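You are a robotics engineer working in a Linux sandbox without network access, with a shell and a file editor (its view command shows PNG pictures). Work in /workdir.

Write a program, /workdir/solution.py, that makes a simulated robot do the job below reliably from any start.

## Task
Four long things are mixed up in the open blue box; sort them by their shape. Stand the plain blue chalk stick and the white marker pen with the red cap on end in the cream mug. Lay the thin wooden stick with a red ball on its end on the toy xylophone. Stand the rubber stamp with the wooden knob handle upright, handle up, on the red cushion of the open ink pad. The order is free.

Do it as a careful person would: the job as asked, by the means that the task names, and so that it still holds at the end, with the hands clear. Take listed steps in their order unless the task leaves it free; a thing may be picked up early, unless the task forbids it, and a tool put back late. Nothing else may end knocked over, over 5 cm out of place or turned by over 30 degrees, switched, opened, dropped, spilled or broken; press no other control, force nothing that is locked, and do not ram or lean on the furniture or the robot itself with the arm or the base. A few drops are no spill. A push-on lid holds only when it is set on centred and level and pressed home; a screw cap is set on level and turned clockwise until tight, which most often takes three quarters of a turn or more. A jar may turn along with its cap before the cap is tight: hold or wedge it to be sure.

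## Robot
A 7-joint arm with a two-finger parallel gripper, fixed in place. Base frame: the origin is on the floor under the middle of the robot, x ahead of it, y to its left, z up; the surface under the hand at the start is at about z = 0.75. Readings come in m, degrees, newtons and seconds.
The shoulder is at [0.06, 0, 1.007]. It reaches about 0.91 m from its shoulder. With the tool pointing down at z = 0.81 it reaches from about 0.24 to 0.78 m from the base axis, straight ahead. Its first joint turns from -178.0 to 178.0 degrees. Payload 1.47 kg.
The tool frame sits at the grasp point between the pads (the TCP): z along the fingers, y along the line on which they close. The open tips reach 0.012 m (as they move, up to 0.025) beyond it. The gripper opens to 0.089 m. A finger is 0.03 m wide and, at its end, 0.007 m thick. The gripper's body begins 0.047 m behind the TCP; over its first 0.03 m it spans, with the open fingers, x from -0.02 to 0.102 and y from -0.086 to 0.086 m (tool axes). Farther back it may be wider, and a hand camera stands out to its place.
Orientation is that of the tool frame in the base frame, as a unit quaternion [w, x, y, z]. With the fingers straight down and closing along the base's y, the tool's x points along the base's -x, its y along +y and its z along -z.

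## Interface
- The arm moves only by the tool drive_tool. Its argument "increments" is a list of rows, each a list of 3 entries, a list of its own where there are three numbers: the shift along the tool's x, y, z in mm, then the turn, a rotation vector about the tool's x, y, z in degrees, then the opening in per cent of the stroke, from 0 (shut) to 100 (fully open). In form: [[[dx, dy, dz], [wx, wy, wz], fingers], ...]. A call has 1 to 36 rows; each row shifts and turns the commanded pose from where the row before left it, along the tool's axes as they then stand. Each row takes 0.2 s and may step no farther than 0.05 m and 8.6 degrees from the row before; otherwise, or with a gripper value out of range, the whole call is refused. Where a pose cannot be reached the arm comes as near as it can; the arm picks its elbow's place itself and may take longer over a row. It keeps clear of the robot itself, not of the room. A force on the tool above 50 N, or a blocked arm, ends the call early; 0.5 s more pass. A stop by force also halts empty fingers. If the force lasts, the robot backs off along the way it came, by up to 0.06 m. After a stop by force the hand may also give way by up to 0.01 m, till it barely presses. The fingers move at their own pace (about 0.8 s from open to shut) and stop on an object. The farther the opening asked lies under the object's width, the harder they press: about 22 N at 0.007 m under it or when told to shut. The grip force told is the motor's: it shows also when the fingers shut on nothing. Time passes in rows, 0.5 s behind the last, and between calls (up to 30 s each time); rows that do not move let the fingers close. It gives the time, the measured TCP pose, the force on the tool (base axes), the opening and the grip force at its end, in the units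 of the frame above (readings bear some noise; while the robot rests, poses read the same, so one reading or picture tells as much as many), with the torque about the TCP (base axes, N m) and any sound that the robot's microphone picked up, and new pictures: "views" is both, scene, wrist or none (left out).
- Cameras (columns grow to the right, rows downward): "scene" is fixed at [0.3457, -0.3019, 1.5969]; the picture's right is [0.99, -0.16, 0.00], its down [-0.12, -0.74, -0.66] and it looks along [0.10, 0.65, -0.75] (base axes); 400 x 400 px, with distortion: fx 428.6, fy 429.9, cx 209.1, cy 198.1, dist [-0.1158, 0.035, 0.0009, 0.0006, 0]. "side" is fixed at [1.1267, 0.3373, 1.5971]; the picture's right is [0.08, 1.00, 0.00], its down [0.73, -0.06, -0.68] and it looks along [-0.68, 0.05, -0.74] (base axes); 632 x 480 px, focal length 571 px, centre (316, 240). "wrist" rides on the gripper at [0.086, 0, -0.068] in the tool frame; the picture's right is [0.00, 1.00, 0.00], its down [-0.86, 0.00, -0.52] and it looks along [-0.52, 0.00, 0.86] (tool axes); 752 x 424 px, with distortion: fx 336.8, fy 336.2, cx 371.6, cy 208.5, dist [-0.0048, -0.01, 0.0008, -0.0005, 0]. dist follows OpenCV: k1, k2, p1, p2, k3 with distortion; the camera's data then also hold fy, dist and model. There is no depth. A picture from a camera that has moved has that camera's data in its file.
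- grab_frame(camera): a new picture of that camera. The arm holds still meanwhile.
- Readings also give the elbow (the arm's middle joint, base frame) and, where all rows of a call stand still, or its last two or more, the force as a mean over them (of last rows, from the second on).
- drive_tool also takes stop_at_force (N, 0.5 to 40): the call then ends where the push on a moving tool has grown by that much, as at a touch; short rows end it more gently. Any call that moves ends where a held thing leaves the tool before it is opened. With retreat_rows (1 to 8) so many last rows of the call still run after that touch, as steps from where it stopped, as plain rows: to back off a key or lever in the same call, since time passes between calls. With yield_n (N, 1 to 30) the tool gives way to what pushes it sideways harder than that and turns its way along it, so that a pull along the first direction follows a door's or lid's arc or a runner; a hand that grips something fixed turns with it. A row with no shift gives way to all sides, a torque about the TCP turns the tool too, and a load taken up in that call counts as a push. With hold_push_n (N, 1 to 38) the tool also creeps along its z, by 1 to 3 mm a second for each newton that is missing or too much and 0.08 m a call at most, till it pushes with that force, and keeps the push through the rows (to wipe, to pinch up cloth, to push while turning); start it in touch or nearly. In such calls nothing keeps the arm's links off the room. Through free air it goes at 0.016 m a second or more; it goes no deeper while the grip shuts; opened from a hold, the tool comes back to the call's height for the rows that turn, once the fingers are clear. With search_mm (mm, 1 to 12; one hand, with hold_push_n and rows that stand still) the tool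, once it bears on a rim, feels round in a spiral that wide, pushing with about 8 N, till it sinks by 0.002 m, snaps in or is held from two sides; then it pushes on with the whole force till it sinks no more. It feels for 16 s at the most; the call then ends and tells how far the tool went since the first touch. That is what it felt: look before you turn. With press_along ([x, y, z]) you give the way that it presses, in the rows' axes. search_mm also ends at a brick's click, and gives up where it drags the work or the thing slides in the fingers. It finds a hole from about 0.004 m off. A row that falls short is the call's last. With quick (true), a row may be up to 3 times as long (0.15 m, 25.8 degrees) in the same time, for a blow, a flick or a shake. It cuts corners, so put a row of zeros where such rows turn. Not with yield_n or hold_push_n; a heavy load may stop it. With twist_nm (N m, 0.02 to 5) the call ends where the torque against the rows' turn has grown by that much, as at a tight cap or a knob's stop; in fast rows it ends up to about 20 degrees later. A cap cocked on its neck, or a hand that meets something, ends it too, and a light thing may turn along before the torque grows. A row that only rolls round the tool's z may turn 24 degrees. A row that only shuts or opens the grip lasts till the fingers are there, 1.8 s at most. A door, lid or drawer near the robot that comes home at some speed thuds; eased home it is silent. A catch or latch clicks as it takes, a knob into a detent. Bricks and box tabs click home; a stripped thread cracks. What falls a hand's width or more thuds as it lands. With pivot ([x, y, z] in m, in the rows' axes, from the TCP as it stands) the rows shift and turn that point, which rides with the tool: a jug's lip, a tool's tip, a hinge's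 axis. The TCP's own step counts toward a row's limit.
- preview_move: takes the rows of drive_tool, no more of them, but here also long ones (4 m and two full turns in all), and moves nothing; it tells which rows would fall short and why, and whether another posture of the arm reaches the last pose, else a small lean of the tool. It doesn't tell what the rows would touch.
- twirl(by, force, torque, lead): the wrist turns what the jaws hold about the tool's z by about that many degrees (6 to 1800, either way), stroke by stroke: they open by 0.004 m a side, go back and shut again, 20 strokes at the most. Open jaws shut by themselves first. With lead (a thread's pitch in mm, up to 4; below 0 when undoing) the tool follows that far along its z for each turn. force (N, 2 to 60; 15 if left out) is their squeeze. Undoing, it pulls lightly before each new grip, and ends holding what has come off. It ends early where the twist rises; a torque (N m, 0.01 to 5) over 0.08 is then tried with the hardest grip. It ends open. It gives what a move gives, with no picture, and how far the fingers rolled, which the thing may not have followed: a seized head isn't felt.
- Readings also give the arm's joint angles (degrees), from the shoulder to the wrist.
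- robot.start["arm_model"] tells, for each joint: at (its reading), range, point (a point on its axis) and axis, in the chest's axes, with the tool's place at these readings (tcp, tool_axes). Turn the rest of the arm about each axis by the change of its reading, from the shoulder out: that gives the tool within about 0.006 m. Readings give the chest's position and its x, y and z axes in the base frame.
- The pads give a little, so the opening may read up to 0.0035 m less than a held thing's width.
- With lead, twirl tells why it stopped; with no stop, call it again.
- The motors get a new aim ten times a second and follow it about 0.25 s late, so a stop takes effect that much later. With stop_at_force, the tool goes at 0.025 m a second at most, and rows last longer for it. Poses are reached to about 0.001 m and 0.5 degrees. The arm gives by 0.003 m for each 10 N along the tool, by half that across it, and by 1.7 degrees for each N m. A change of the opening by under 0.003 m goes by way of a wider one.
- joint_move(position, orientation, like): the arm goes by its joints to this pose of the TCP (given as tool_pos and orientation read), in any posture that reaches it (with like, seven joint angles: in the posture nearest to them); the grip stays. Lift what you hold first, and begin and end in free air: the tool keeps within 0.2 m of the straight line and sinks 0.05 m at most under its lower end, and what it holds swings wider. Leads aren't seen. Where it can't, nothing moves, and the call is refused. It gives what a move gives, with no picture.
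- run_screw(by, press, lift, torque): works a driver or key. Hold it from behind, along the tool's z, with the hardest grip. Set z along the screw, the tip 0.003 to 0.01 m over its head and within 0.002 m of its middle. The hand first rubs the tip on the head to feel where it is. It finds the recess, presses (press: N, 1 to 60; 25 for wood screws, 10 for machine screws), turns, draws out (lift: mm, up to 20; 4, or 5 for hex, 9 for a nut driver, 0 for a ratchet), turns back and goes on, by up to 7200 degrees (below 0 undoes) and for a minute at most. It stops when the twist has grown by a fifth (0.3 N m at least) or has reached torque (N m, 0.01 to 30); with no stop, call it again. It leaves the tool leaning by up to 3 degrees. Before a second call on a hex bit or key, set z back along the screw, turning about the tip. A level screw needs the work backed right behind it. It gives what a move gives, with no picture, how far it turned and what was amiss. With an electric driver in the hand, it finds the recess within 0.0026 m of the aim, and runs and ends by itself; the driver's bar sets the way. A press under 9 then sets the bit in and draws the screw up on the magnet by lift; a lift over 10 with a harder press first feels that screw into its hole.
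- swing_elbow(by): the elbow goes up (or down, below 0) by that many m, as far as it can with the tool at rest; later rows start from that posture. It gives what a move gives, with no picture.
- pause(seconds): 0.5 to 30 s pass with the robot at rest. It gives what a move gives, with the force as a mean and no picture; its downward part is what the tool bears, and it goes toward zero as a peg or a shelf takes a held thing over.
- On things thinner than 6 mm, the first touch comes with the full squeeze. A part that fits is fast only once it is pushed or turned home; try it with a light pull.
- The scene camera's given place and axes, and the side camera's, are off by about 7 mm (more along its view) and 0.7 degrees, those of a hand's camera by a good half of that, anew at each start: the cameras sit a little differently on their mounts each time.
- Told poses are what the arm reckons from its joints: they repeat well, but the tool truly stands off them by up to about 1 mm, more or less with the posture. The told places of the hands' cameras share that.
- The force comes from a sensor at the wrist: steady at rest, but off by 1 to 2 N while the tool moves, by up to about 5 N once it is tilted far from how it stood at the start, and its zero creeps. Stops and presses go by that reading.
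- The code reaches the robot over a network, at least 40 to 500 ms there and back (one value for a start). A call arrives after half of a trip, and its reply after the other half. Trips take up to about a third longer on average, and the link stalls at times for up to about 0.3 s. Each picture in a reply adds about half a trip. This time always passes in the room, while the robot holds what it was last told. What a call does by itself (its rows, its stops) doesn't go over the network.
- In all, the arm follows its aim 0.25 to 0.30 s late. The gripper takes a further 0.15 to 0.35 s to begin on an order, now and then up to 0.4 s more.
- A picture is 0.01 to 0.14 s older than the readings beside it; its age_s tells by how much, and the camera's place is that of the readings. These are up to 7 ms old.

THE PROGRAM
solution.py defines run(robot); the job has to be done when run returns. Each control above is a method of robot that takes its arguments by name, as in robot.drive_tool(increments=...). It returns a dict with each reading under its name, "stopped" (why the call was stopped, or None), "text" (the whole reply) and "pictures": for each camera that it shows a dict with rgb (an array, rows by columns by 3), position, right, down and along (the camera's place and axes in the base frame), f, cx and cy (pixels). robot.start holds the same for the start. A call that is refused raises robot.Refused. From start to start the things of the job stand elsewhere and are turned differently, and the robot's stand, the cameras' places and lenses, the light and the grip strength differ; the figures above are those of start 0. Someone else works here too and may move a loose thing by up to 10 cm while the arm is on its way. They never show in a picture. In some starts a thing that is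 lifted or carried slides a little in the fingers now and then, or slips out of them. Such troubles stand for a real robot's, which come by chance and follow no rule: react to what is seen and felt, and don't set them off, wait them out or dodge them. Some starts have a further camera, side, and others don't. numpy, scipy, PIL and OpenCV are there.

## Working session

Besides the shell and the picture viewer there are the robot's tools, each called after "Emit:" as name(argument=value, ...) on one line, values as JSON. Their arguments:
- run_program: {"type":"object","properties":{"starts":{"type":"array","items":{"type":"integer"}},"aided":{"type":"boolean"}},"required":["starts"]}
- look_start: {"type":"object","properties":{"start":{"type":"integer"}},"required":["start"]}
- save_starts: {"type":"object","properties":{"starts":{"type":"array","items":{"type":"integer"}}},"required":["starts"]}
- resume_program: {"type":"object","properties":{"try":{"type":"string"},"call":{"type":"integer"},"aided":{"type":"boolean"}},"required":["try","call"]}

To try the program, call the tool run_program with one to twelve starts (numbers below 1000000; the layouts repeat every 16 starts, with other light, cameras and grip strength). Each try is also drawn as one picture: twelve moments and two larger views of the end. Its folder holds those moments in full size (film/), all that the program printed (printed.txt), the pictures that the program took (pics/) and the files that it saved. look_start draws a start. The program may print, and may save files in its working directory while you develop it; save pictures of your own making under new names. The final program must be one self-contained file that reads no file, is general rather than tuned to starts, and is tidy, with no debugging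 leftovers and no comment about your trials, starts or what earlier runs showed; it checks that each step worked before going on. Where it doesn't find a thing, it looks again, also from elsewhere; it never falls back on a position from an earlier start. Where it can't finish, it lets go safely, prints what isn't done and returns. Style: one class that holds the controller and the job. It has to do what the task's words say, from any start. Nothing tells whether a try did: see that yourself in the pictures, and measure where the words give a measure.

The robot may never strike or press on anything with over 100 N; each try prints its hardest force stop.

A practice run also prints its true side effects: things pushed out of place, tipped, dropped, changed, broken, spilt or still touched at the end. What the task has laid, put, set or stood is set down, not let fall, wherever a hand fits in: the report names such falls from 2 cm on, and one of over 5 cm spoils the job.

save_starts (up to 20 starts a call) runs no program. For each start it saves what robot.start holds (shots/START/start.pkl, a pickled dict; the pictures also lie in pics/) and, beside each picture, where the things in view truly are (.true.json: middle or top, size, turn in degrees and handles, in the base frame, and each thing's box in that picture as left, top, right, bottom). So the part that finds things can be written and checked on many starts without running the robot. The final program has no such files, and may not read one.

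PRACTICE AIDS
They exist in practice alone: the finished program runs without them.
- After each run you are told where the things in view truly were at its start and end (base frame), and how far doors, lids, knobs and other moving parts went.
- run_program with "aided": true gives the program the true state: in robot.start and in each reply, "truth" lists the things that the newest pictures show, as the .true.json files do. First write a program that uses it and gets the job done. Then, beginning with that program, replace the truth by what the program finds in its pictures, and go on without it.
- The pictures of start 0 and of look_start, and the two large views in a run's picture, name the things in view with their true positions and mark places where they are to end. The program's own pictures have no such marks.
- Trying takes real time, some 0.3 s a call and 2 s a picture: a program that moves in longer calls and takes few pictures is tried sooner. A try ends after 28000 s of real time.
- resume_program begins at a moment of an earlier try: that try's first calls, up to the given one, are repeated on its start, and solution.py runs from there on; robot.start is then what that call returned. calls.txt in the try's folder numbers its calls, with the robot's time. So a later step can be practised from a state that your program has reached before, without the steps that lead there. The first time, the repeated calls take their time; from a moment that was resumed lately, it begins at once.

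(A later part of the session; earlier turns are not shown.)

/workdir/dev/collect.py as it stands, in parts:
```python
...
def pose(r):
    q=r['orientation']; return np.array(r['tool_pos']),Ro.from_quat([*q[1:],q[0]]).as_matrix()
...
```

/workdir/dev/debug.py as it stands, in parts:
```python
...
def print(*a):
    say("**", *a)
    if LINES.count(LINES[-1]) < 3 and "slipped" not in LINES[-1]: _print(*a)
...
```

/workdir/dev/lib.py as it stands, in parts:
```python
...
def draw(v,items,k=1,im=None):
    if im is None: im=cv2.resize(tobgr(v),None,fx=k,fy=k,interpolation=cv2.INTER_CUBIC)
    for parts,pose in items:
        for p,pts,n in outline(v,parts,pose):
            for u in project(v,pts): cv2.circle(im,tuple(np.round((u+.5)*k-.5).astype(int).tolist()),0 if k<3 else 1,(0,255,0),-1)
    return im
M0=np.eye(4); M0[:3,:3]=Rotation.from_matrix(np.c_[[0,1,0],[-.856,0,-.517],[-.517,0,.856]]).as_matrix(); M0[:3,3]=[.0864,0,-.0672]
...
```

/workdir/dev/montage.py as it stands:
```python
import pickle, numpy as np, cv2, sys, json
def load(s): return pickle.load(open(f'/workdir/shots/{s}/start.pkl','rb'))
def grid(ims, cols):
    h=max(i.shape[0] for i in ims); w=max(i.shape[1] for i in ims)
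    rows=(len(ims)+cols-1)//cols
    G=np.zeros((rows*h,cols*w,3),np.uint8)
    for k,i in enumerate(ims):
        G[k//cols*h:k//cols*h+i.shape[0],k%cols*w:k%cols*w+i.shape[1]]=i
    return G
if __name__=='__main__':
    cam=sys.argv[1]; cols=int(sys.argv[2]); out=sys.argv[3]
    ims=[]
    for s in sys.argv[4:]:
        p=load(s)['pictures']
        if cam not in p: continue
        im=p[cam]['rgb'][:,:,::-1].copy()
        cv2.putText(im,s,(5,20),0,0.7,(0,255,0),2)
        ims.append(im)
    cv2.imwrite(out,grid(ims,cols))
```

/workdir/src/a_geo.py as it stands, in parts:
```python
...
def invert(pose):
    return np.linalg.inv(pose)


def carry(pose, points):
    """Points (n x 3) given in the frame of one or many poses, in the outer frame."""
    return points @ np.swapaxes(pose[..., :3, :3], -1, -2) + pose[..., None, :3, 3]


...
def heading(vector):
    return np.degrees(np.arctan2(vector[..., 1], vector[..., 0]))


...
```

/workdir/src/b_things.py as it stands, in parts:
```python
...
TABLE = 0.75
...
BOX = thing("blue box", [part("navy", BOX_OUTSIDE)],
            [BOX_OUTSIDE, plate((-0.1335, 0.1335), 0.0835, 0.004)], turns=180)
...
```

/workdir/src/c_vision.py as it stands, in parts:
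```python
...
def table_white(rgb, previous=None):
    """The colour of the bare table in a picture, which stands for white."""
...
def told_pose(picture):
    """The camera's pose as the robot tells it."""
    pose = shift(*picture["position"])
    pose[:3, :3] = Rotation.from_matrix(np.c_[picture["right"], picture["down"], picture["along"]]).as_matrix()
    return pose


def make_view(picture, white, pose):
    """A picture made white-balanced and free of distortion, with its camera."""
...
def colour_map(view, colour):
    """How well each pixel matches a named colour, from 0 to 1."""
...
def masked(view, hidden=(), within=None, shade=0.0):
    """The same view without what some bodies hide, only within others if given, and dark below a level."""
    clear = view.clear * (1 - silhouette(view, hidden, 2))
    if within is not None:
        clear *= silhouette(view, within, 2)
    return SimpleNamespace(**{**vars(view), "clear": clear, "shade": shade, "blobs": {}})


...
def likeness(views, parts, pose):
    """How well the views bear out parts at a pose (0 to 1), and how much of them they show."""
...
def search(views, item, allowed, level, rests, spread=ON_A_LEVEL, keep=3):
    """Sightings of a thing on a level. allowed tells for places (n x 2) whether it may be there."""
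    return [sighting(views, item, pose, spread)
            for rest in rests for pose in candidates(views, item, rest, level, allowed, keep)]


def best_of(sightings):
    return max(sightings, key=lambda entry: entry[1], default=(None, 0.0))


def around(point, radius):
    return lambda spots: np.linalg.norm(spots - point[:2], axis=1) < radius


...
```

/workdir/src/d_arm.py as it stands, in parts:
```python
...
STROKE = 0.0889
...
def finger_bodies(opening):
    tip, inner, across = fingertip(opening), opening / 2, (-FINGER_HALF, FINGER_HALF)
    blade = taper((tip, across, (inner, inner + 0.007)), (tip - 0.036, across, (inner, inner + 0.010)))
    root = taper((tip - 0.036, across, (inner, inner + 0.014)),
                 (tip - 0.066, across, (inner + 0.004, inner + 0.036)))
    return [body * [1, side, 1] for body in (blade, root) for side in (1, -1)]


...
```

```bash
cd /workdir; sed -n 1130,1530p solution.py
```

```text
        self.check_grip()
        self.check_arrival()

    # ---- looking

    def look(self):
        """A picture from the hand's camera, without the fingers."""
        self.reading = self.robot.drive_tool(increments=[self.still_row()], views="wrist")
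        self.check_grip()
        picture = self.reading["pictures"]["wrist"]
        self.white = table_white(picture["rgb"], self.white)
        view = make_view(picture, self.white, self.tool @ self.mount)
        view.tool = self.tool
        return masked(view, [carry(self.tool, body) for body in finger_bodies(self.reading["gripper_width"])])

    def viewpoint(self, target, distance, offset=(0, 0), yaw=0):
        """A tool pose from which the camera faces a target from above, as nearly as the arm allows, or None.

        offset shifts the camera outward and to the left; yaw turns the picture."""
        bearing = heading(target - self.arm.shoulder)
        frame = shift(*target) @ turn("z", bearing)
        roll, pitch, spin = (grid.ravel() for grid in np.meshgrid(
            np.arange(-30, 31, 7.5), np.arange(-60, 31, 7.5), np.arange(-90, 91, 30.0)))
        cameras = (frame @ turn("x", roll) @ turn("y", pitch) @ turn("z", spin - 90) @ turn("x", 180)
                   @ shift(z=-distance))
        aside = np.copysign(22, -offset[1]) if self.load else 0   # past the load, which fills the middle
        tools = cameras @ turn("y", aside) @ invert(self.mount)
        miss = np.linalg.norm((invert(frame) @ cameras)[:, :2, 3] - offset, axis=1)
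        cost = (miss / 0.06) ** 2 + ((spin - yaw) / 60) ** 2
        some = np.argsort(cost)[:500]
        joints, awkward = postures(self.arm, tools[some])
        cost = cost[some] + awkward + np.abs(joints - self.reading["joint angles"]).max(1) / 300
        return tools[some[cost.argmin()]] if np.isfinite(cost.min()) and abs(bearing) < 120 else None

    def look_at(self, target, distance, offsets=SIDES, yaws=(0, 0, 0)):
        """Views of a target from those of some viewpoints that the arm can reach."""
        views = []
        for offset, yaw in zip(offsets, yaws):
            for other_way in (0, 60, -60):
                tool = self.viewpoint(target, distance, offset, yaw + other_way)
                with suppress(self.robot.Refused):
                    if tool is not None:
                        self.travel(tool)
                        views.append(self.look())
                    break
        return views

    # ---- knowing where things are

    def standing(self):
        """The things whose places are known."""
        return [item for item in HOLDERS + LONG_THINGS if item.name in self.poses]

    def bodies(self, item):
        return [carry(self.poses[item.name], body) for body in item.bodies]

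    def middle(self, item):
        return carry(self.poses[item.name], item.middle[None])[0]

    def top(self, item):
        return carry(self.poses[item.name], item.points)[:, 2].max()

    def mouth(self, holder, height):
        """The space above the opening of the box or the mug; what is inside is seen through it."""
        opening = self.bodies(holder)[1] * [1, 1, 0] + (TABLE + holder.length) * UP
        return np.r_[opening, opening + height * UP]

    def holder_of(self, item):
        """The holder that a thing is in or on, if any."""
        return next((holder for holder in self.standing() if holder.name not in HOMES and item.name in HOMES
                     and over(self.bodies(holder)[0], self.middle(item))), None)

    def by_holders(self, spots):
        """Whether places are in or next to a holder."""
        return np.any([over(self.bodies(holder)[0], spots, 0.12)
                       for holder in self.standing() if holder.name not in HOMES], axis=0)

    def contents(self, holder):
        return [item for item in self.standing() if self.holder_of(item) is holder]

    def lose(self, item, trace):
        self.poses.pop(item.name, None)
        self.traces[item.name] = trace

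    def note(self, item, pose):
        """Notes where a thing is. What is in a holder has gone along if that was moved."""
        if item.name in self.poses:
            old, alike = self.poses[item.name], pose @ turn("z", np.arange(0, 360, item.turns))
            pose = alike[apart(old, alike)[1].argmin()]
            for content in self.contents(item) if apart(old, pose)[0] > 0.008 else ():
                self.poses[content.name] = pose @ invert(old) @ self.poses[content.name]
        self.poses[item.name] = pose

    def unhidden(self, view, item, holder, place=None):
        """What is left of a view for seeing a thing in or on a holder (None: on the table), at a place if known."""
        def off(point):
            return np.linalg.norm((point - view.pose[:3, 3])[:2])

        others = [other for other in self.standing() if other is not item and other is not holder
                  and (other.name in HOMES or (holder is None and item.name in HOMES))
                  and (holder is not MUG or other.length > item.length)
                  and (place is None or off(self.middle(other)) < off(place) + 0.03)]
        hidden = [body for other in others for body in self.bodies(other)]
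        if self.load:
            hidden += [carry(view.tool @ self.held, body) for body in self.load.bodies]
        if holder is not BOX and holder is not MUG:
            return masked(view, hidden)
        rim = TABLE + holder.length
        above_rim = 0.06 if place is None else max(0.0, self.top(item) - rim)
        return masked(view, hidden, [self.mouth(holder, above_rim)], rim if holder is MUG else 0.0)

    def views_of(self, views, item):
        """What is left of views for seeing a thing where it is thought to be."""
        return [self.unhidden(view, item, self.holder_of(item), self.middle(item)) for view in views]

    def in_sight(self, views, item):
        return likeness(self.views_of(views, item), item.parts, self.poses[item.name])[1] > 0.45

    def grounds(self, views, item, allowed):
        """What a thing may rest on: the holder (None: the table), the views of it, the places and the level."""
        for holder in self.standing() if item.name in HOMES else ():
            if holder.name not in HOMES and (holder is not MUG or HOMES[item.name] is MUG):
                yield (holder, [self.unhidden(view, item, holder) for view in views],
                       lambda spots, body=self.bodies(holder)[0]: allowed(spots) & over(body, spots, 0.02),
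                       TABLE + surface_height(holder))
        yield None, [self.unhidden(view, item, None) for view in views], allowed, TABLE

    def best_sighting(self, views, item, allowed):
        """Searches views for a thing: at rest, else leaning on a holder or on top of something there."""
        found = [entry for _, shown, places, level in self.grounds(views, item, allowed)
                 for entry in search(shown, item, places, level, item.rests)]
        if item.name in self.poses:
            found.append(sighting(self.views_of(views, item), item, self.poses[item.name]))
        if item.name in HOMES and best_of(found)[1] < PLAIN and len(views) > 1:
            for holder, shown, places, level in self.grounds(views, item, lambda at: allowed(at) & self.by_holders(at)):
                odd = search(shown, item, places, level, item.leans, ANY_WAY, keep=1)
                for rise in (0.012, 0.025, 0.045, 0.09) if holder is None else (0.012,):
                    odd += search(shown, item, places, level + rise, item.rests, ANY_WAY, keep=1)
                found += [(pose, score - 0.08) for pose, score in odd]
        return best_of(found)

    def find(self, views, item, allowed):
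        """Notes where views show a thing; tells whether they do."""
        pose, score = self.best_sighting(views, item, allowed)
        if score > SURE[item.name]:
            self.note(item, pose)
        return score > SURE[item.name]

    def confirm(self, view, item, patience):
        """Refines a thing's place from close by. False if it isn't there or seems more likely to be elsewhere."""
        if not self.in_sight([view], item):
            return True
        pose, score = best_of([sighting(self.views_of([view], item), item, self.poses[item.name], spread)
                               for spread in (WITHOUT_TURNING, NOT_AT_ALL)])
        rival, rival_score = self.best_sighting([view], item, around(self.middle(item), 0.15))
        elsewhere = np.linalg.norm(carry(rival - pose, item.middle[None])[0, :2]) > 0.004
        if score < 0.14 / patience or (elsewhere and rival_score > score + 0.15 * patience):
            return False
        self.poses[item.name] = pose
        return True

    def update(self, views, target, sought):
        """Brings up to date the other things that views of a target show well."""
        for item in self.standing():
            if item is not sought and np.linalg.norm(self.middle(item) - target) < 0.16 and self.in_sight(views, item):
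                self.find(views, item, around(self.middle(item), 0.15))

    def inspect(self, item, target):
        """Looks closely for a thing near a target, and once more if it is well off it. Tells whether it is there."""
        for _ in range(3):
            views = self.look_at(target, 0.3)
            if not views:
                break
            self.update(views, target, item)
            if not self.find(views, item, around(target, 0.2)):
                break
            if around(target, 0.05)(self.middle(item)[None, :2]):
                return True
            target = self.middle(item)
        return False

    def locate(self, item):
        """Looks for a thing where it was, then from higher up and ever farther around. Tells whether it is found."""
        trace = self.middle(item) if item.name in self.poses else self.traces[item.name]
        if self.inspect(item, trace):
            return True
        rings = lathe((0, 0.22), sides=5), lathe((0, 0.45), sides=7)
        for target in trace + np.concatenate([np.zeros((1, 3)), *rings]):
            views = self.look_at(target, 0.45, ((0.04, 0.1), (-0.1, -0.1)))
            if views and self.find(views, item, around(target, 0.4)) and self.inspect(item, self.middle(item)):
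                return True
        print(f"the {item.name} is not to be seen")
        self.lose(item, trace)
        return False

    def survey(self):
        """Finds the box, from views of it the camera's true mount, and then everything else."""
        picture = self.robot.start["pictures"]["scene"]
        scene = make_view(picture, table_white(picture["rgb"]), told_pose(picture))
        guess = best_of(search([scene], BOX, around(self.arm.shoulder, 0.9), TABLE, BOX.rests))[0]
        self.traces[BOX.name] = np.r_[(self.tool if guess is None else guess)[:2, 3], TABLE + 0.05]
        if not self.locate(BOX):
            raise RuntimeError("nothing can be sorted without the box")
        box = self.middle(BOX)
        wide = [view for angle, reach in ((28, 0.58), (0, 0.62), (-28, 0.58), (-10, 0.35)) for view in
                self.look_at(turn("z", heading(box) + angle)[:3, 0] * reach + TABLE * UP, 0.58, [(0, 0)])]
        close = self.look_at(box, 0.33, ((-0.04, 0.04), (-0.06, 0), (-0.04, -0.04)), (-80, 0, 80))
        correction, self.poses[BOX.name] = fit_camera(wide + close, BOX.parts, self.poses[BOX.name])
        self.mount, self.box_at_first = self.mount @ correction, self.middle(BOX)
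        self.clutter = clutter_heights(wide + close)
        for item in HOLDERS[1:] + LONG_THINGS:
            self.traces[item.name] = box
            self.find(close if item.name in HOMES else wide, item, around(box, 0.2 if item.name in HOMES else 0.8))

    # ---- handling

    def check_hold(self, view):
        """Notes how a load for the narrow mug sits in the fingers now. For the others, touch will do."""
        if HOMES[self.load.name] is MUG:
            points = carry(self.tool @ self.held, self.load.points)
            for holder in (BOX, MUG):
                if holder.name in self.poses and over(self.bodies(holder)[0],
                                                      points[points[:, 2] < TABLE + holder.length]).any():
                    view = masked(view, within=[self.mouth(holder, 0.15)])
            self.held = fit_in_hand(view, self.load, self.held)

    def world(self, item):
        """The planner's picture of everything but one thing."""
        others = [other for other in self.standing() if other is not item]
        return make_world(self.arm, {other.name: self.poses[other.name] for other in others},
                          [body for other in others for body in self.bodies(other)], self.clutter)

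    def descend(self, item, aim, watched, heights):
        """Comes down in steps to heights above the tool pose that aim gives, with a look before each.

        watched is the thing that the aim depends on, if any."""
        planned = aim()
        self.travel(planned)
        for height in heights:
            view = self.look()
            if watched and height == heights[0] and not self.in_sight([view], watched):
                if not self.locate(watched):
                    raise RuntimeError(f"the {watched.name} is gone")
                self.travel(planned)
                view = self.look()
            if self.load:
                self.check_hold(view)
            if watched and not self.confirm(view, watched, 1 + self.setbacks[item.name] / 3):
                raise RuntimeError(f"the {watched.name} has moved")
            distance, angle = apart(planned, aim())
            if distance > 0.008 or angle > 8:
                raise RuntimeError(f"the way planned for the {item.name} no longer fits")
            level = shift(z=self.tool[2, 3] - aim()[2, 3]) @ aim()
            self.move(np.r_[between(self.tool, level, 0.004), between(level, shift(z=height) @ aim(), 0.005)],
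                      stop_at_force=6)

    def take(self, item):
        """Lifts a thing out with a hold that serves to put it away. False if there is no such hold."""
        world = self.world(item)
        holds = grasps(world, item, self.poses[item.name])
        holds.costs += self.random.uniform(0, min(0.2 * self.setbacks[item.name], 2), len(holds.costs))
        move = plan(world, item, holds)
        if not move:
            return False
        grip, width = invert(self.poses[item.name]) @ holds.tools[move[0]], holds.widths[move[0]]
        self.set_fingers(holds.openings[move[0]])
        self.descend(item, lambda: self.poses[item.name] @ grip, item, (0.04, 0.0))
        self.set_fingers(0.0)
        if not -0.005 < self.reading["gripper_width"] - width < 0.004:
            raise RuntimeError(f"the fingers have missed the {item.name}")
        self.load, self.held, self.width, self.origin = item, holds.held[move[0]], width, self.tool
        del self.poses[item.name]
        self.fallen.discard(item.name)
        self.rise()
        self.check_hold(self.look())
        return True

    def drag(self, item):
        """Draws a thing that cannot be taken out into the open, with the tips of the shut fingers."""
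        stroke = drag_stroke(self.world(item), item, self.poses[item.name],
                             self.middle(BOX) - self.box_at_first, self.random)
        if stroke is None:
            raise RuntimeError(f"the {item.name} cannot be got at")
        touch = invert(self.poses[item.name]) @ stroke[0]
        self.set_fingers(0.0)
        self.descend(item, lambda: self.poses[item.name] @ touch, item, (0.012,))
        self.drive(between(self.tool, shift(z=-0.02) @ self.tool, 0.001), stop_at_force=3)
        if not self.reading["stopped"]:
            raise RuntimeError(f"the fingers have missed the {item.name}")
        self.move(between(self.tool, stroke[1] @ invert(stroke[0]) @ self.tool, 0.002), hold_push_n=4)

    def set_down(self):
        """Lowers the load to its goal, or to a stage on the way there, till it touches, and lets go."""
        item = self.load
        hold = SimpleNamespace(held=self.held[None], widths=np.array([self.width]), costs=np.zeros(1))
        move = plan(self.world(item), item, hold)
        if not move:
            raise RuntimeError(f"there is no clear way to set the {item.name} down")
        holder = HOMES[item.name] if move[2] else None
        home = self.poses[HOMES[item.name].name]

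        def aim():
            return (self.poses[holder.name] @ invert(home) @ move[1] if holder else move[1]) @ invert(self.held)

        self.descend(item, aim, holder, (0.06, 0.025))
        self.drive(between(self.tool, shift(z=-0.012) @ aim(), 0.001), stop_at_force=3)
        touched = self.reading["stopped"]
        self.check_hold(self.look())
        if not touched or apart(self.tool, aim())[0] > (0.015 if holder is MUG else 0.03):
            raise RuntimeError(f"the {item.name} has not come to rest where it should")
        self.poses[item.name] = aim() @ self.held
        self.load = None
        self.set_fingers(self.width + RELEASE_GAP)

    def deliver(self, item):
        """Sets the load down; where that fails, it looks for the place anew and tries again."""
        for again in (False, True, True):
            with self.trying(item):
                if again and not self.locate(HOMES[item.name]):
                    break
                self.set_down()
            if not self.load:
                break

    def withdraw(self):
        """Takes the hand up into free air, empty and open. A load is put back where it was taken."""
        if self.load:
            self.travel(self.origin)
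            self.drive(between(self.tool, self.origin, 0.002), stop_at_force=3)
            self.lose(self.load, self.origin[:3, 3])
            self.load = None
        if self.opening == 0 and self.reading["gripper_width"] > 0.002:
            self.set_fingers(self.reading["gripper_width"] + RELEASE_GAP)
        self.rise()
        if self.opening < STROKE:
            self.set_fingers(STROKE)

    def at_home(self, item):
        """Whether a thing was last seen as the task wants it."""
        if item.name not in self.poses or self.holder_of(item) is not HOMES[item.name]:
            return False
        pose, surface = self.poses[item.name], self.bodies(HOMES[item.name])[1]
        if abs(carry(pose, item.points)[:, 2].min() - surface[0, 2]) > 0.015:
            return False
        if item is STAMP:
            return pose[2, 2] > 0.98 and over(surface, carry(pose, item.bodies[0]), 0.001).all()
        if item is MALLET:
            return abs(pose[2, 2]) < 0.2 and over(surface, carry(pose, np.outer((0.08, 0.125), UP))).all()
        return abs(pose[2, 2]) > 0.75

    def done(self, item):
        """Whether a thing is at home and was set down there; one that fell there has to be taken anew."""
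        return self.at_home(item) and item.name not in self.fallen

    @contextmanager
    def trying(self, item=None):
        """Tells of a step that fails, counts it against a thing, and goes on behind it."""
        try:
            yield
        except (RuntimeError, ValueError, self.robot.Refused) as setback:
            print(f"setback: {setback}")
            if item:
                self.setbacks[item.name] += 1

    def sort(self, item, may_drag):
        """Brings one thing to its place, starting over where a step fails. True if it was there already."""
        for attempt in range(ATTEMPTS):
            with self.trying(item):
                self.withdraw()
                if not self.locate(item):
                    break
                if self.done(item):
                    return attempt == 0
                if not self.locate(HOMES[item.name]):
                    break
                if self.take(item):
                    self.deliver(item)
                elif may_drag and not self.at_home(item):
                    self.drag(item)
                else:
                    break
        return False

    def run(self):
        """Sorts all four things, round after round till one finds nothing left to do."""
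        for round_number in range(ROUNDS):
            with self.trying():
                if self.clutter is None:
                    self.survey()
                # The marker waits for the chalk, which needs the empty mug.
                if all([(item is not MARKER or self.at_home(CHALK) or round_number == ROUNDS - 1)
                        and self.sort(item, round_number > 0) for item in LONG_THINGS]):
                    break
        with self.trying():
            self.withdraw()
        undone = [item.name for item in LONG_THINGS if not self.done(item)]
        print(f"not done: {', '.join(undone)}" if undone else "all four things are in their places")


def run(robot):
    Sorter(robot).run()
```

```bash
cd /workdir; cat dev/pics.py; ls runs/032_start307/pics | head -12; head -c 1500 runs/032_start307/calls.txt; ls dev; cat dev/debug.py | head -60
```

```text
import cv2,glob,numpy as np,os,sys
run,a,b=sys.argv[1],int(sys.argv[2]),int(sys.argv[3]); step=int(sys.argv[4]) if len(sys.argv)>4 else 1
fs=[f for f in sorted(glob.glob(f'/workdir/runs/{run}/pics/*_wrist.png')) if a<=int(os.path.basename(f)[:3])<=b][::step]
ims=[]
for f in fs[:20]:
    im=cv2.resize(cv2.imread(f),(376,212),interpolation=cv2.INTER_AREA); cv2.putText(im,os.path.basename(f)[:3],(5,20),0,.7,(0,255,0),2); ims.append(im)
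while len(ims)%4: ims.append(0*ims[0])
cv2.imwrite('/workdir/dev/v1.png',np.vstack([np.hstack(ims[i:i+4]) for i in range(0,len(ims),4)])); print(len(fs))
000_scene.json
000_scene.png
000_side.json
000_side.png
000_wrist.json
000_wrist.png
002_wrist.json
002_wrist.png
005_wrist.json
005_wrist.png
007_wrist.json
007_wrist.png
1 3.3 s joint_move
2 4.4 s drive_tool
3 6.5 s joint_move
4 7.6 s drive_tool
5 10.3 s joint_move
6 11.5 s drive_tool
7 13.4 s joint_move
8 14.6 s drive_tool
9 16.8 s joint_move
10 17.9 s drive_tool
11 20.0 s joint_move
12 21.1 s drive_tool
13 24.0 s joint_move
14 25.1 s drive_tool
15 27.8 s joint_move
16 28.9 s drive_tool
17 31.1 s joint_move
18 32.3 s drive_tool
19 34.4 s joint_move
20 35.5 s drive_tool
21 38.2 s joint_move
22 39.3 s drive_tool
23 41.7 s joint_move
24 42.8 s drive_tool
25 44.9 s joint_move
26 46.1 s drive_tool
27 48.2 s joint_move
28 49.3 s drive_tool
29 52.8 s joint_move
30 54.0 s drive_tool
31 58.9 s joint_move
32 60.0 s drive_tool
33 63.1 s joint_move
34 64.2 s drive_tool
35 66.2 s joint_move
36 67.5 s drive_tool
37 70.1 s joint_move
38 71.3 s drive_tool
39 75.4 s joint_move
40 76.5 s drive_tool
41 79.8 s joint_move
42 80.9 s drive_tool
43 83.0 s joint_move
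44 84.1 s drive_tool
45 87.2 s joint_move
46 88.4 s drive_tool
47 91.2 s joint_move
48 92.3 s drive_tool
49 94.7 s joint_move
50 95.9 s drive_tool
51 97.9 s joint_move
52 99.0 s drive_tool
53 102.6 s joint_move
54 104.5 s drive_tool
55 106.5 s joint_move
56 107.6 s drive_tool
57 110.6 s joint_move
58 112.5 s drive_tool
59 115.0 s joint_move
60 116.1 s drive_tool
61 118.6 s joint_move
62 119.7 s drive_tool
63 123.0 s joint_move
64 124.1 s drive_tool
65 126.4 s joint_move
66 127.6 s drive_tool
67 129.7 s joint_move
68 130.8 s drive_tool
69 133.9 s joint_move
70 136.6 s joint_move
71 137.7 s drive_tool
72 NOTES.md
a1.py
a2.py
a3.py
a4.py
a5.py
build.sh
collect.py
debug.py
e1.py
ed.py
ends.py
ev.sh
ev2.sh
fake.py
lib.py
m_scene.png
m_w0.png
m_w1.png
montage.py
old
pics.py
resume.py
sc_goal.py
sc_roll.py
sc_wall.py
show.py
sv.py
t1.py
t10.py
t11.py
t12.py
t13.py
t14.py
t15.py
t16.py
t17.py
t18.py
t19.py
t2.py
t20.py
t21.py
t22.py
t23.py
t24.py
t3.py
t4.py
t5.py
t6.py
t7.py
t8.py
t9.py
v.png
v1.png
var.py
z.py


# ======== development only ========
import pickle, time, traceback, zlib, base64
np.set_printoptions(precision=4, suppress=True, linewidth=200)
TRUE_NAMES = {"chalk": "chalk stick", "stamp": "rubber stamp", "marker": "marker pen", "mallet": "xylophone mallet",
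              "blue box": "gift box", "mug": "mug", "ink pad": "ink pad", "xylophone": "toy xylophone"}
LOG, LINES = [], []
_print = print
def say(*a): LINES.append(" ".join(map(str, a)))
def print(*a):
    say("**", *a)
    if LINES.count(LINES[-1]) < 3 and "slipped" not in LINES[-1]: _print(*a)
class Spy:
    def __init__(self, robot):
        self._r = robot; self.start = robot.start; self.Refused = robot.Refused; self.n = 0
    def __getattr__(self, name):
        f = getattr(self._r, name)
        def g(**k):
            try: r = f(**k); self.n += 1
            except self.Refused as e:
                self.n += 1; say(f"   [call {self.n}] REFUSED {e} {str(k)[:300]}"); raise
            if r.get("stopped"): say(f"   [call {self.n} t={r['clock']:.1f}] stopped: {r['stopped'][:50]} F={r['ft_force']} w={r['gripper_width']} z={r['tool_pos'][2]}")
            return r
        return g
class Debug(Sorter):
    last_truth = []; seen = {}
    def err(self, item, pose):
        t = next((t for t in self.last_truth if t["name"] == TRUE_NAMES[item.name]), None)
        if not t: return ""
        m = carry(pose, item.middle[None])[0] + (0.0035 * UP if item is MALLET else 0)
        if item is PAD: return f"err {1e3*(pose[:2,3]-t['top'][:2]).round(4)}" if 'top' in t else ""
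        if item is MUG:
            a = np.radians(t['yaw']); c = np.array(t['centre'][:2]) - 0.0185*np.array([np.cos(a), np.sin(a)]) if 'centre' in t else np.array(t['top'][:2])
            return f"err {1e3*(pose[:2,3]-c).round(4)}"
        return f"err {1e3*(m-t['centre']).round(4)} tilt {t.get('tilt')}" if 'centre' in t else ""
    def look(self):
        v = super().look(); v.number = len(LOG)
        self.last_truth = self.reading.get("truth") or []
        if isinstance(self.last_truth, dict): self.last_truth = self.last_truth.get("things", [])
        self.last_truth = [t for t in self.last_truth if t["name"] != "gift box" or BOX.name not in self.poses or np.linalg.norm(self.middle(BOX) - t.get("centre", 0)) < 0.15]
        for t in self.last_truth:
            if t["name"].startswith(("nail", "rice")) or (t["name"] == "gift box" and BOX.name not in self.poses): continue
            c = np.array(t.get('centre', t.get('top', [0, 0, 0]))); k = t['name'], 'centre' in t
            if k in self.seen and np.linalg.norm(c - self.seen[k][0]) > 0.006 and t['name'] not in self.seen[k][2] | {self.load and TRUE_NAMES[self.load.name]}:
                say(f"  TRUTH {t['name']} moved {1e3*(c-self.seen[k][0]).round(3)} between v{self.seen[k][1]} and v{v.number}")
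            self.seen[k] = c, v.number, set()
        for e in self.seen.values(): e[2].add(self.load and TRUE_NAMES[self.load.name])
        LOG.append(dict(picture=self.reading["pictures"]["wrist"], tool=self.tool, mount=self.mount, white=self.white, width=self.reading["gripper_width"],
                        poses=dict(self.poses), load=self.load and self.load.name, held=self.held, truth=self.last_truth, call=self.robot.n, clock=self.reading["clock"],
                        force=self.reading["ft_force"], moment=self.reading["moment"]))
        return v
    def mark(self):
        LOG[-1].update(after=dict(self.poses), held_after=self.held)
    def score(self, views, item):
        return "%.2f/%.2f" % likeness(self.views_of(views, item), item.parts, self.poses[item.name])
    def confirm(self, view, item, patience):
        before = self.poses[item.name]; ok = super().confirm(view, item, patience); self.mark()
        d = apart(before, self.poses[item.name])
        say(f"  confirm {item.name} v{view.number} {ok} {self.score([view], item)} moved {1e3*d[0]:.1f}mm {d[1]:.1f}deg {self.err(item, self.poses[item.name])}")
```

```bash
cd /workdir; python3 dev/pics.py 032_start307 0 40; cat runs/032_start307/pics/002_wrist.json; cat dev/lib.py | head -60
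```

```text
16
{"position": [0.5855, -0.0653, 1.0898], "right": [0.2554, -0.9402, 0.2254], "down": [-0.9644, -0.2311, 0.1287], "along": [-0.069, -0.2503, -0.9657], "f": 336.8, "cx": 371.6, "cy": 208.5, "fy": 336.2, "dist": [-0.0048, -0.01, 0.0008, -0.0005, 0], "model": "radial", "age_s": 0.042}import sys,glob,json,pickle,time
sys.path.insert(0,'/workdir/dev')
from montage import grid,load
for f in sorted(glob.glob('/workdir/src/[a-f]_*.py')): exec(compile(open(f).read(),f,'exec'))
np.set_printoptions(precision=4,suppress=True,linewidth=200)
def tool_of(r):
    q=r['orientation']; T=shift(*r['tool_pos']); T[:3,:3]=Rotation.from_quat([*q[1:],q[0]]).as_matrix(); return T
def truth_of(s):
    th={}
    for c in ['scene','wrist','side']:
        for t in json.load(open(f'/workdir/shots/{s%16}/pics/000_{c}.true.json'))['things']: th[t['name']]=t
    return th
def tobgr(v,k=200): return np.clip(v.image[:,:,::-1]*k,0,255).astype(np.uint8).copy()
def draw(v,items,k=1,im=None):
    if im is None: im=cv2.resize(tobgr(v),None,fx=k,fy=k,interpolation=cv2.INTER_CUBIC)
    for parts,pose in items:
        for p,pts,n in outline(v,parts,pose):
            for u in project(v,pts): cv2.circle(im,tuple(np.round((u+.5)*k-.5).astype(int).tolist()),0 if k<3 else 1,(0,255,0),-1)
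    return im
M0=np.eye(4); M0[:3,:3]=Rotation.from_matrix(np.c_[[0,1,0],[-.856,0,-.517],[-.517,0,.856]]).as_matrix(); M0[:3,3]=[.0864,0,-.0672]
def dataset(pat='/workdir/runs/00[34]_*/data.pkl'):
    BOXP=[part('navy',cuboid((-.1365,.1365),(-.0865,.0865),(0,.097)))]
    for d in sorted(glob.glob(pat)):
        s=int(d.split('start')[1].split('/')[0]); D=pickle.load(open(d,'rb')); th=truth_of(s); w=None; V=[]
        for t,r in D:
            w=table_white(r['pictures']['wrist']['rgb'],w); v=make_view(r['pictures']['wrist'],w); v.tag=t; V.append(v)
            v.pose=tool_of(r)@M0; v.tool=tool_of(r)
            v.clear=masked(v,[carry(v.tool,cuboid((-.015,.015),(sg*.0444,sg*.053),(-.03,.012))) for sg in(1,-1)]+[carry(v.tool,cuboid((-.015,.015),(sg*.0444,sg*.08),(-.05,-.025))) for sg in(1,-1)],margin=14).clear
        c=th['marker pen']['centre']; T=shift(c[0],c[1],.75)@turn('z',th['marker pen']['yaw']-90)
        C,P=fit_camera([v for v in V if v.tag in('box','survey')],BOXP,T)
        for v in V: v.pose=v.tool@M0@C
        yield s,V,th,T,C,P
def mugc(th):
    t=th['mug']
    if 'top' in t: return np.array(t['top'][:2])
    a=np.radians(t['yaw']); return np.array(t['centre'][:2])-0.0185*np.array([np.cos(a),np.sin(a)])
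def padc(th):
    t=th['ink pad']
    if 'top' in t: return np.array(t['top'][:2])
    a=np.radians(t['yaw']-90); return np.array(t['centre'][:2])+0.0365*np.array([np.cos(a),np.sin(a)])
def rectify(v,T,ex,ey,res):
    X,Y=np.meshgrid(np.arange(-ex,ex,res),np.arange(ey,-ey,-res))
    uv=project(v,carry(T,np.c_[X.ravel(),Y.ravel(),0*X.ravel()])).reshape(*X.shape,2).astype(np.float32)
    return cv2.remap(tobgr(v),uv,None,cv2.INTER_CUBIC)
def ticks(im,ex,ey,res):
    for x in np.arange(-round(ex*100),round(ex*100)+1):
        u=int((x/100+ex)/res); cv2.line(im,(u,0),(u,14 if x%5==0 else 6),(0,255,0)); cv2.line(im,(u,im.shape[0]//2-3),(u,im.shape[0]//2+3),(0,255,0))
    for y in np.arange(-round(ey*100),round(ey*100)+1):
        u=int((ey-y/100)/res); cv2.line(im,(0,u),(14 if y%5==0 else 6,u),(0,255,0)); cv2.line(im,(im.shape[1]//2-3,u),(im.shape[1]//2+3,u),(0,255,0))
    return im
ITEMS={i.name:i for i in HOLDERS+LONG_THINGS}
def loadlog(run):
    d=glob.glob(f'/workdir/runs/{run}/log.pkl') or sorted(glob.glob(f'/workdir/runs/{run}*/log.pkl'))
    return pickle.load(open(d[-1],'rb'))
def view_of(L,n,mount=None):
    e=L['log'][n]; pic={**e['picture'],'rgb':cv2.imdecode(e['picture']['rgb'],1)}
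    if mount is None: mount=L['log'][-1]['mount']
    v=make_view(pic,e['white'],e['tool']@mount); v.tool=e['tool']; v.number=n; v.e=e; v.raw=pic['rgb']
    return masked(v,[carry(e['tool'],b) for b in finger_bodies(e['width'])])
TRUE_NAMES = {"chalk": "chalk stick", "stamp": "rubber stamp", "marker": "marker pen", "mallet": "xylophone mallet",
```

View /workdir/dev/v1.png

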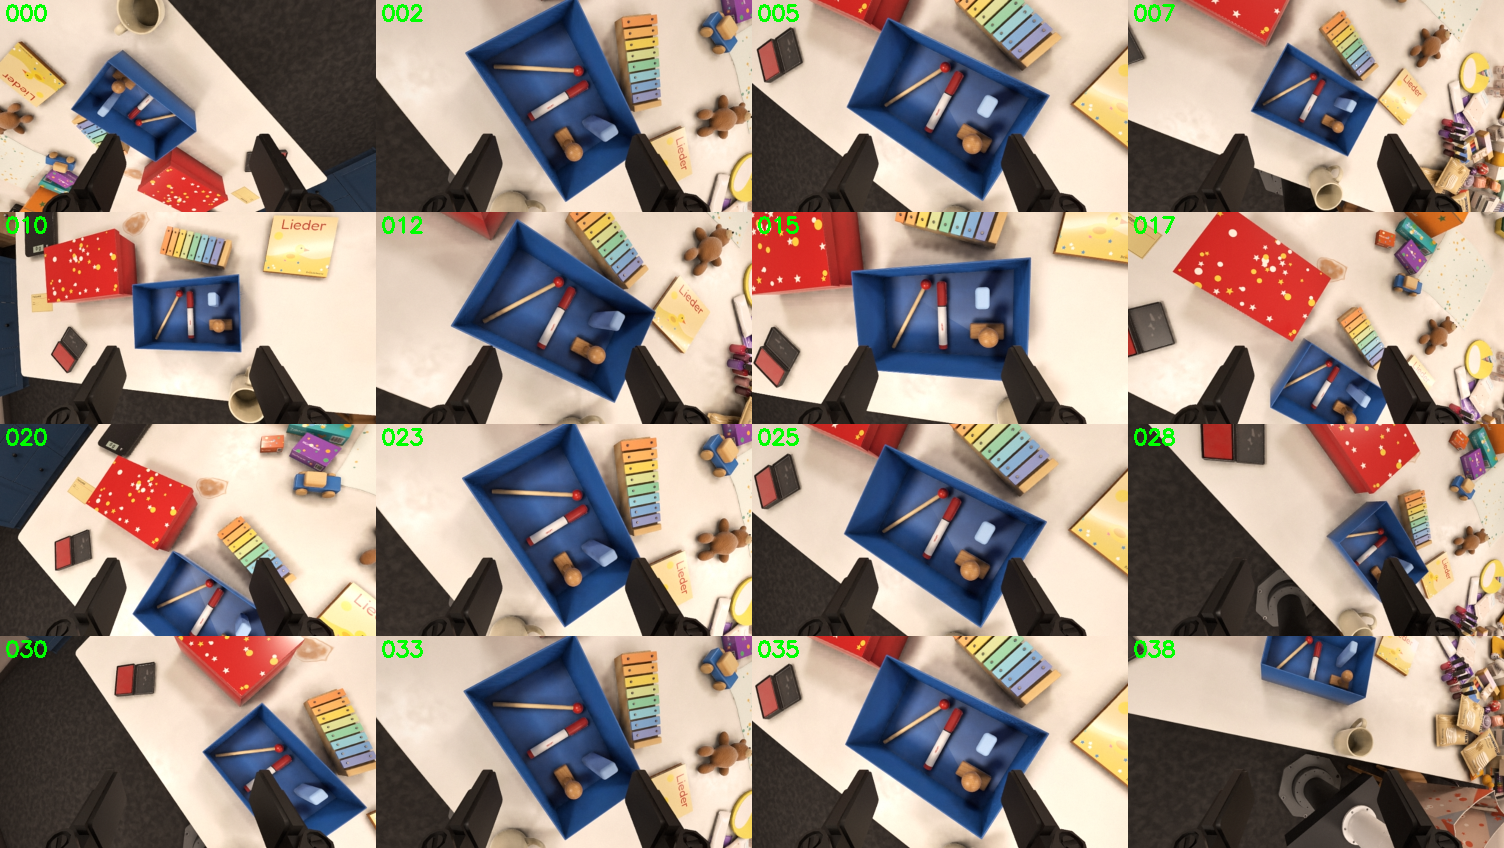

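```bash
cd /workdir/dev; cat > rp.py <<'E'
from lib import *
import os
def pictures(run):
    """the wrist views of an unaided run, with told camera poses"""
    out={}; white=None; mount=None
    for f in sorted(glob.glob(f'/workdir/runs/{run}/pics/*_wrist.png')):
        n=int(os.path.basename(f)[:3]); p=json.load(open(f[:-3]+'json')); p['rgb']=cv2.imread(f)[:,:,::-1].copy()
        white=table_white(p['rgb'],white); out[n]=(p,white)
    return out
def vw(P,n,opening=STROKE):
    p,w=P[n]; v=make_view(p,w,told_pose(p)); v.tool=v.pose@invert(M0)
    return masked(v,[carry(v.tool,b) for b in finger_bodies(opening)])
E
cat > u1.py <<'E'
from rp import *
run=sys.argv[1]; P=pictures(run); ns=sorted(P)[1:]
ims=[]
for a,b in list(zip(ns[::2],ns[1::2]))[:int(sys.argv[2])]:
    V=[vw(P,a),vw(P,b)]
    found=search(V,BOX,around(np.zeros(3),0.9),TABLE,BOX.rests)
    print(a,b,P[a][1],[(p[:2,3].round(3).tolist(),round(float(heading(p[:3,0]))),round(s,2),np.round(likeness(V,BOX.parts,p),2).tolist()) for p,s in found])
    if len(ims)<4 and found: ims+=[draw(v,[(BOX.parts,best_of(found)[0])]) for v in V]; ims+=[cv2.cvtColor((colour_map(v,'navy')*v.clear*255).astype(np.uint8),cv2.COLOR_GRAY2BGR) for v in V]
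cv2.imwrite('v1.png',np.vstack([np.hstack(ims[:2]),np.hstack(ims[2:4])]))
E
OMP_NUM_THREADS=1 python3 u1.py 032_start307 5
```

```text
2 5 [237.4115 219.     200.5885] [([0.568, -0.145], 45, np.float64(0.51), [0.51, 0.98]), ([0.622, -0.091], 43, np.float64(0.34), [0.34, 0.98]), ([0.581, -0.159], 32, np.float64(0.21), [0.21, 0.98])]
7 10 [241.7478 223.     204.2522] [([0.569, -0.144], 45, np.float64(0.77), [0.77, 1.0]), ([0.569, -0.144], 45, np.float64(0.77), [0.77, 1.0]), ([0.588, -0.151], 25, np.float64(0.2), [0.2, 1.0])]
12 15 [242.8318 224.     205.1681] [([0.565, -0.143], 45, np.float64(0.47), [0.47, 0.98]), ([0.584, -0.03], 110, np.float64(0.14), [0.15, 0.75]), ([0.595, -0.174], 20, np.float64(0.16), [0.16, 0.98])]
17 20 [246.0841 227.     207.9159] [([0.517, -0.114], 82, np.float64(0.18), [0.26, 0.48]), ([0.466, -0.14], 175, np.float64(0.21), [0.31, 0.48]), ([0.566, -0.143], 45, np.float64(0.53), [0.56, 0.75])]
23 25 [252.5885 233.     213.4115] [([0.568, -0.145], 45, np.float64(0.47), [0.47, 0.98]), ([0.552, -0.064], -176, np.float64(0.12), [0.12, 0.98]), ([0.671, -0.122], -9, np.float64(0.14), [0.14, 0.81])]
```

View /workdir/dev/v1.png

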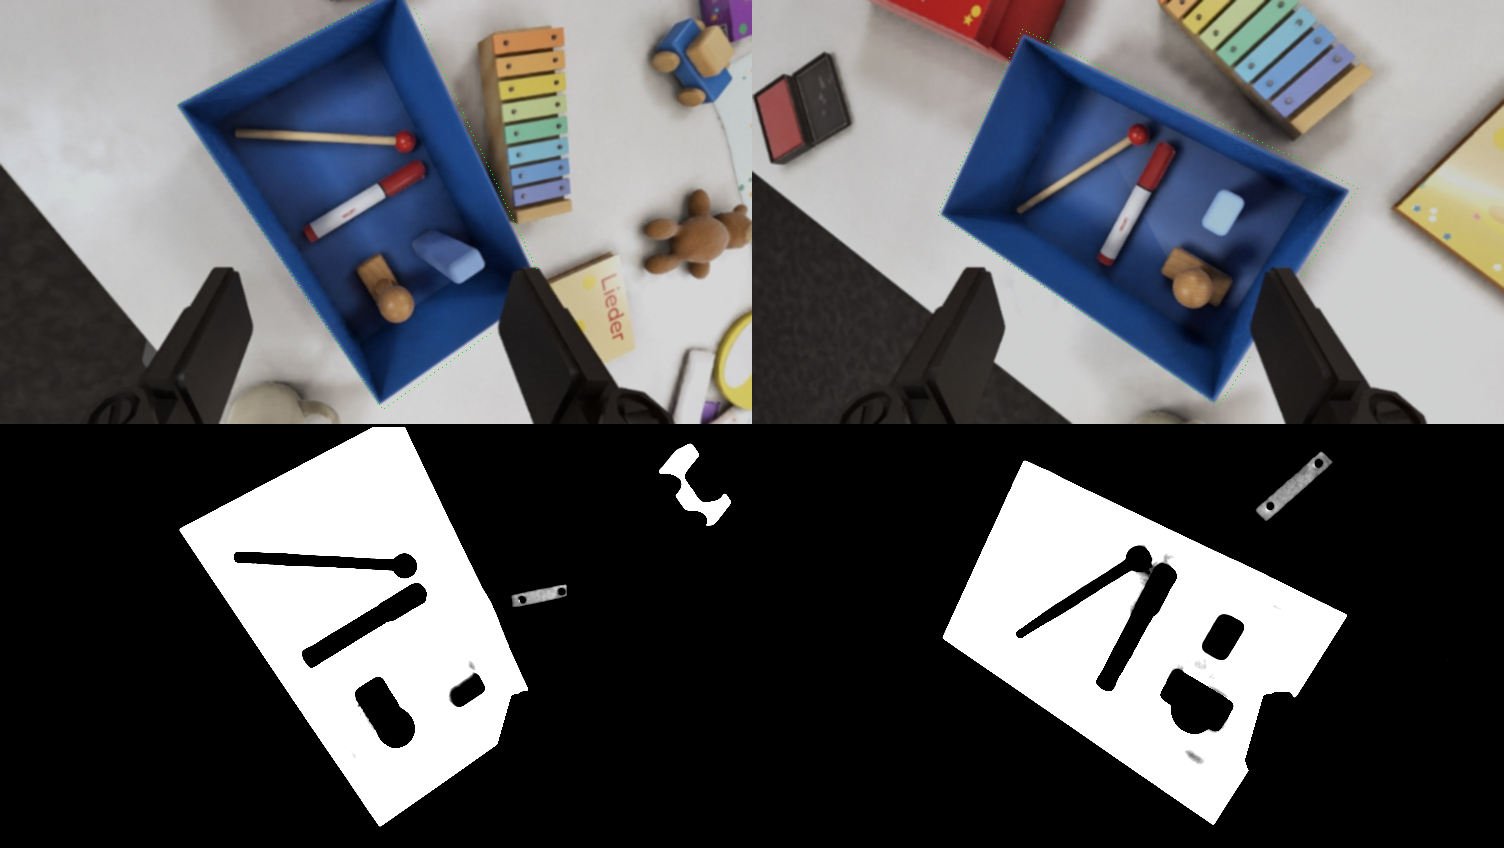

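```bash
cd /workdir; ls runs/032_start311/pics/*wrist.png | wc -l; python3 dev/pics.py 032_start311 30 100 1
```

```text
254
19
```

View /workdir/dev/v1.png

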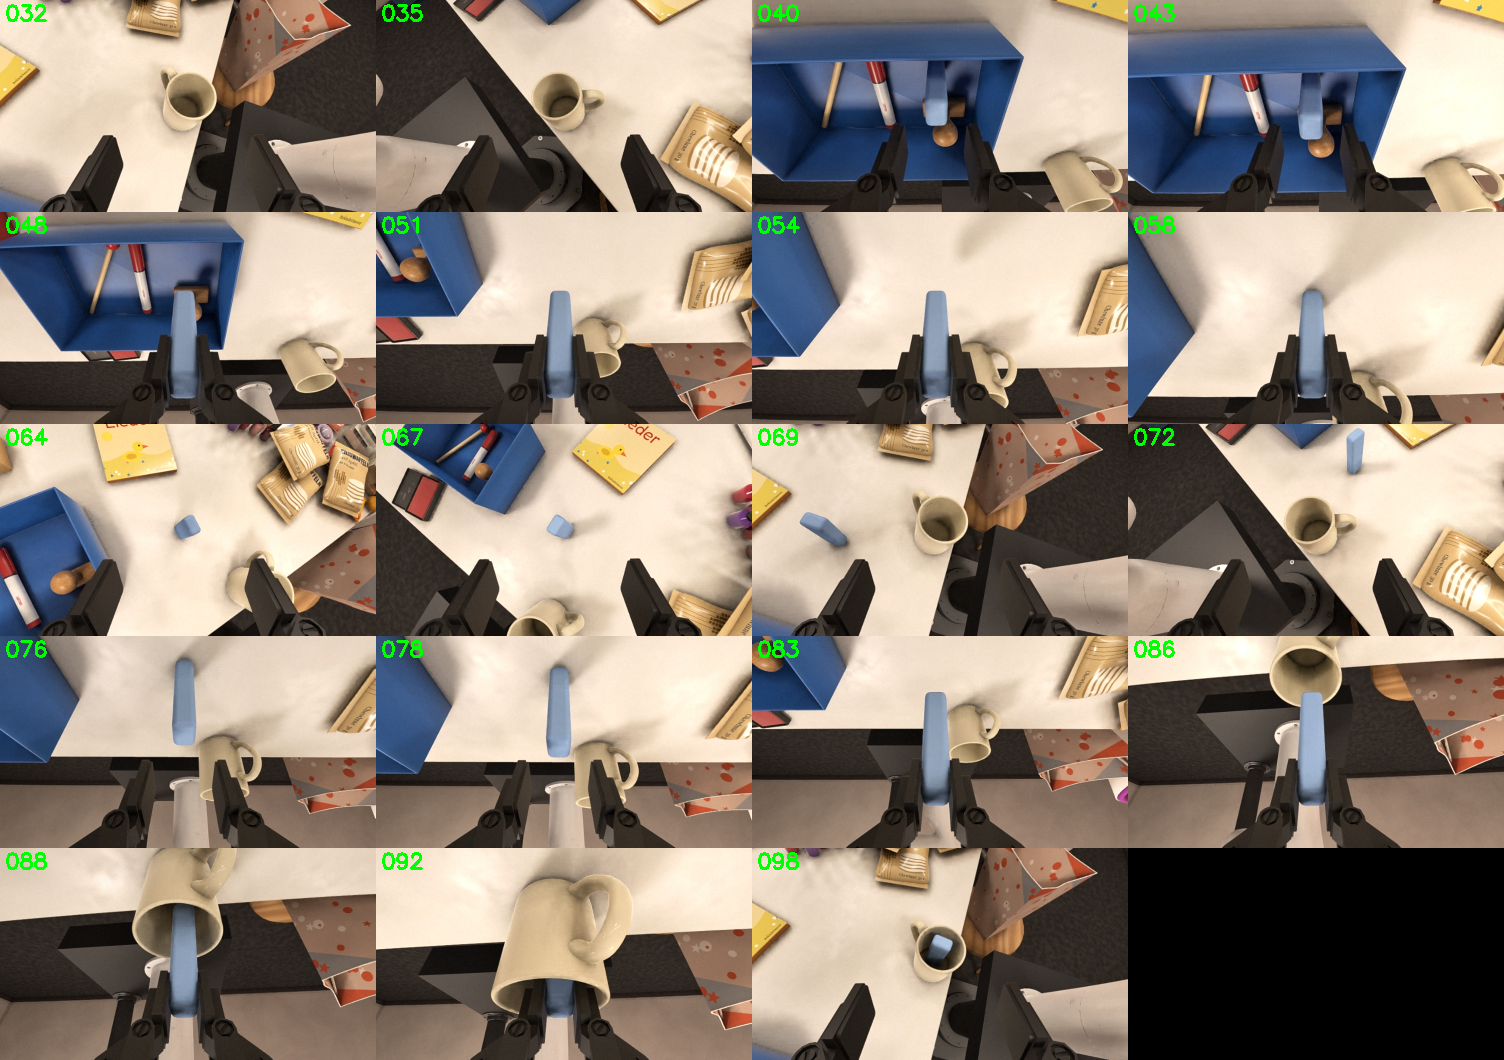

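```bash
cd /workdir; ls runs/032_start311/pics/ | grep wrist.png | cut -c1-3 | tr '\n' ' ' | cut -c1-700; python3 dev/pics.py 032_start311 225 300 1
```

```text
000 002 005 007 010 013 015 019 021 024 027 029 032 035 040 043 048 051 054 058 064 067 069 072 076 078 083 086 088 092 098 101 103 105 108 110 113 116 120 123 125 129 134 136 139 141 143 145 149 151 155 158 160 162 164 167 170 176 178 180 182 184 187 191 193 198 201 203 207 212 214 216 219 223 225 230 234 236 241 246 248 251 257 259 263 267 269 271 273 277 279 281 284 286 288 291 293 296 302 305 307 310 312 314 317 320 322 324 326 329 333 335 337 339 341 343 345 347 351 353 355 357 360 362 364 366 368 372 374 376 378 381 383 386 389 391 393 395 397 400 407 409 411 414 416 418 420 424 426 428 430 433 436 438 440 442 445 447 449 451 454 456 458 460 463 465 467 469 472 475 477 479 481 484 486 
24
```

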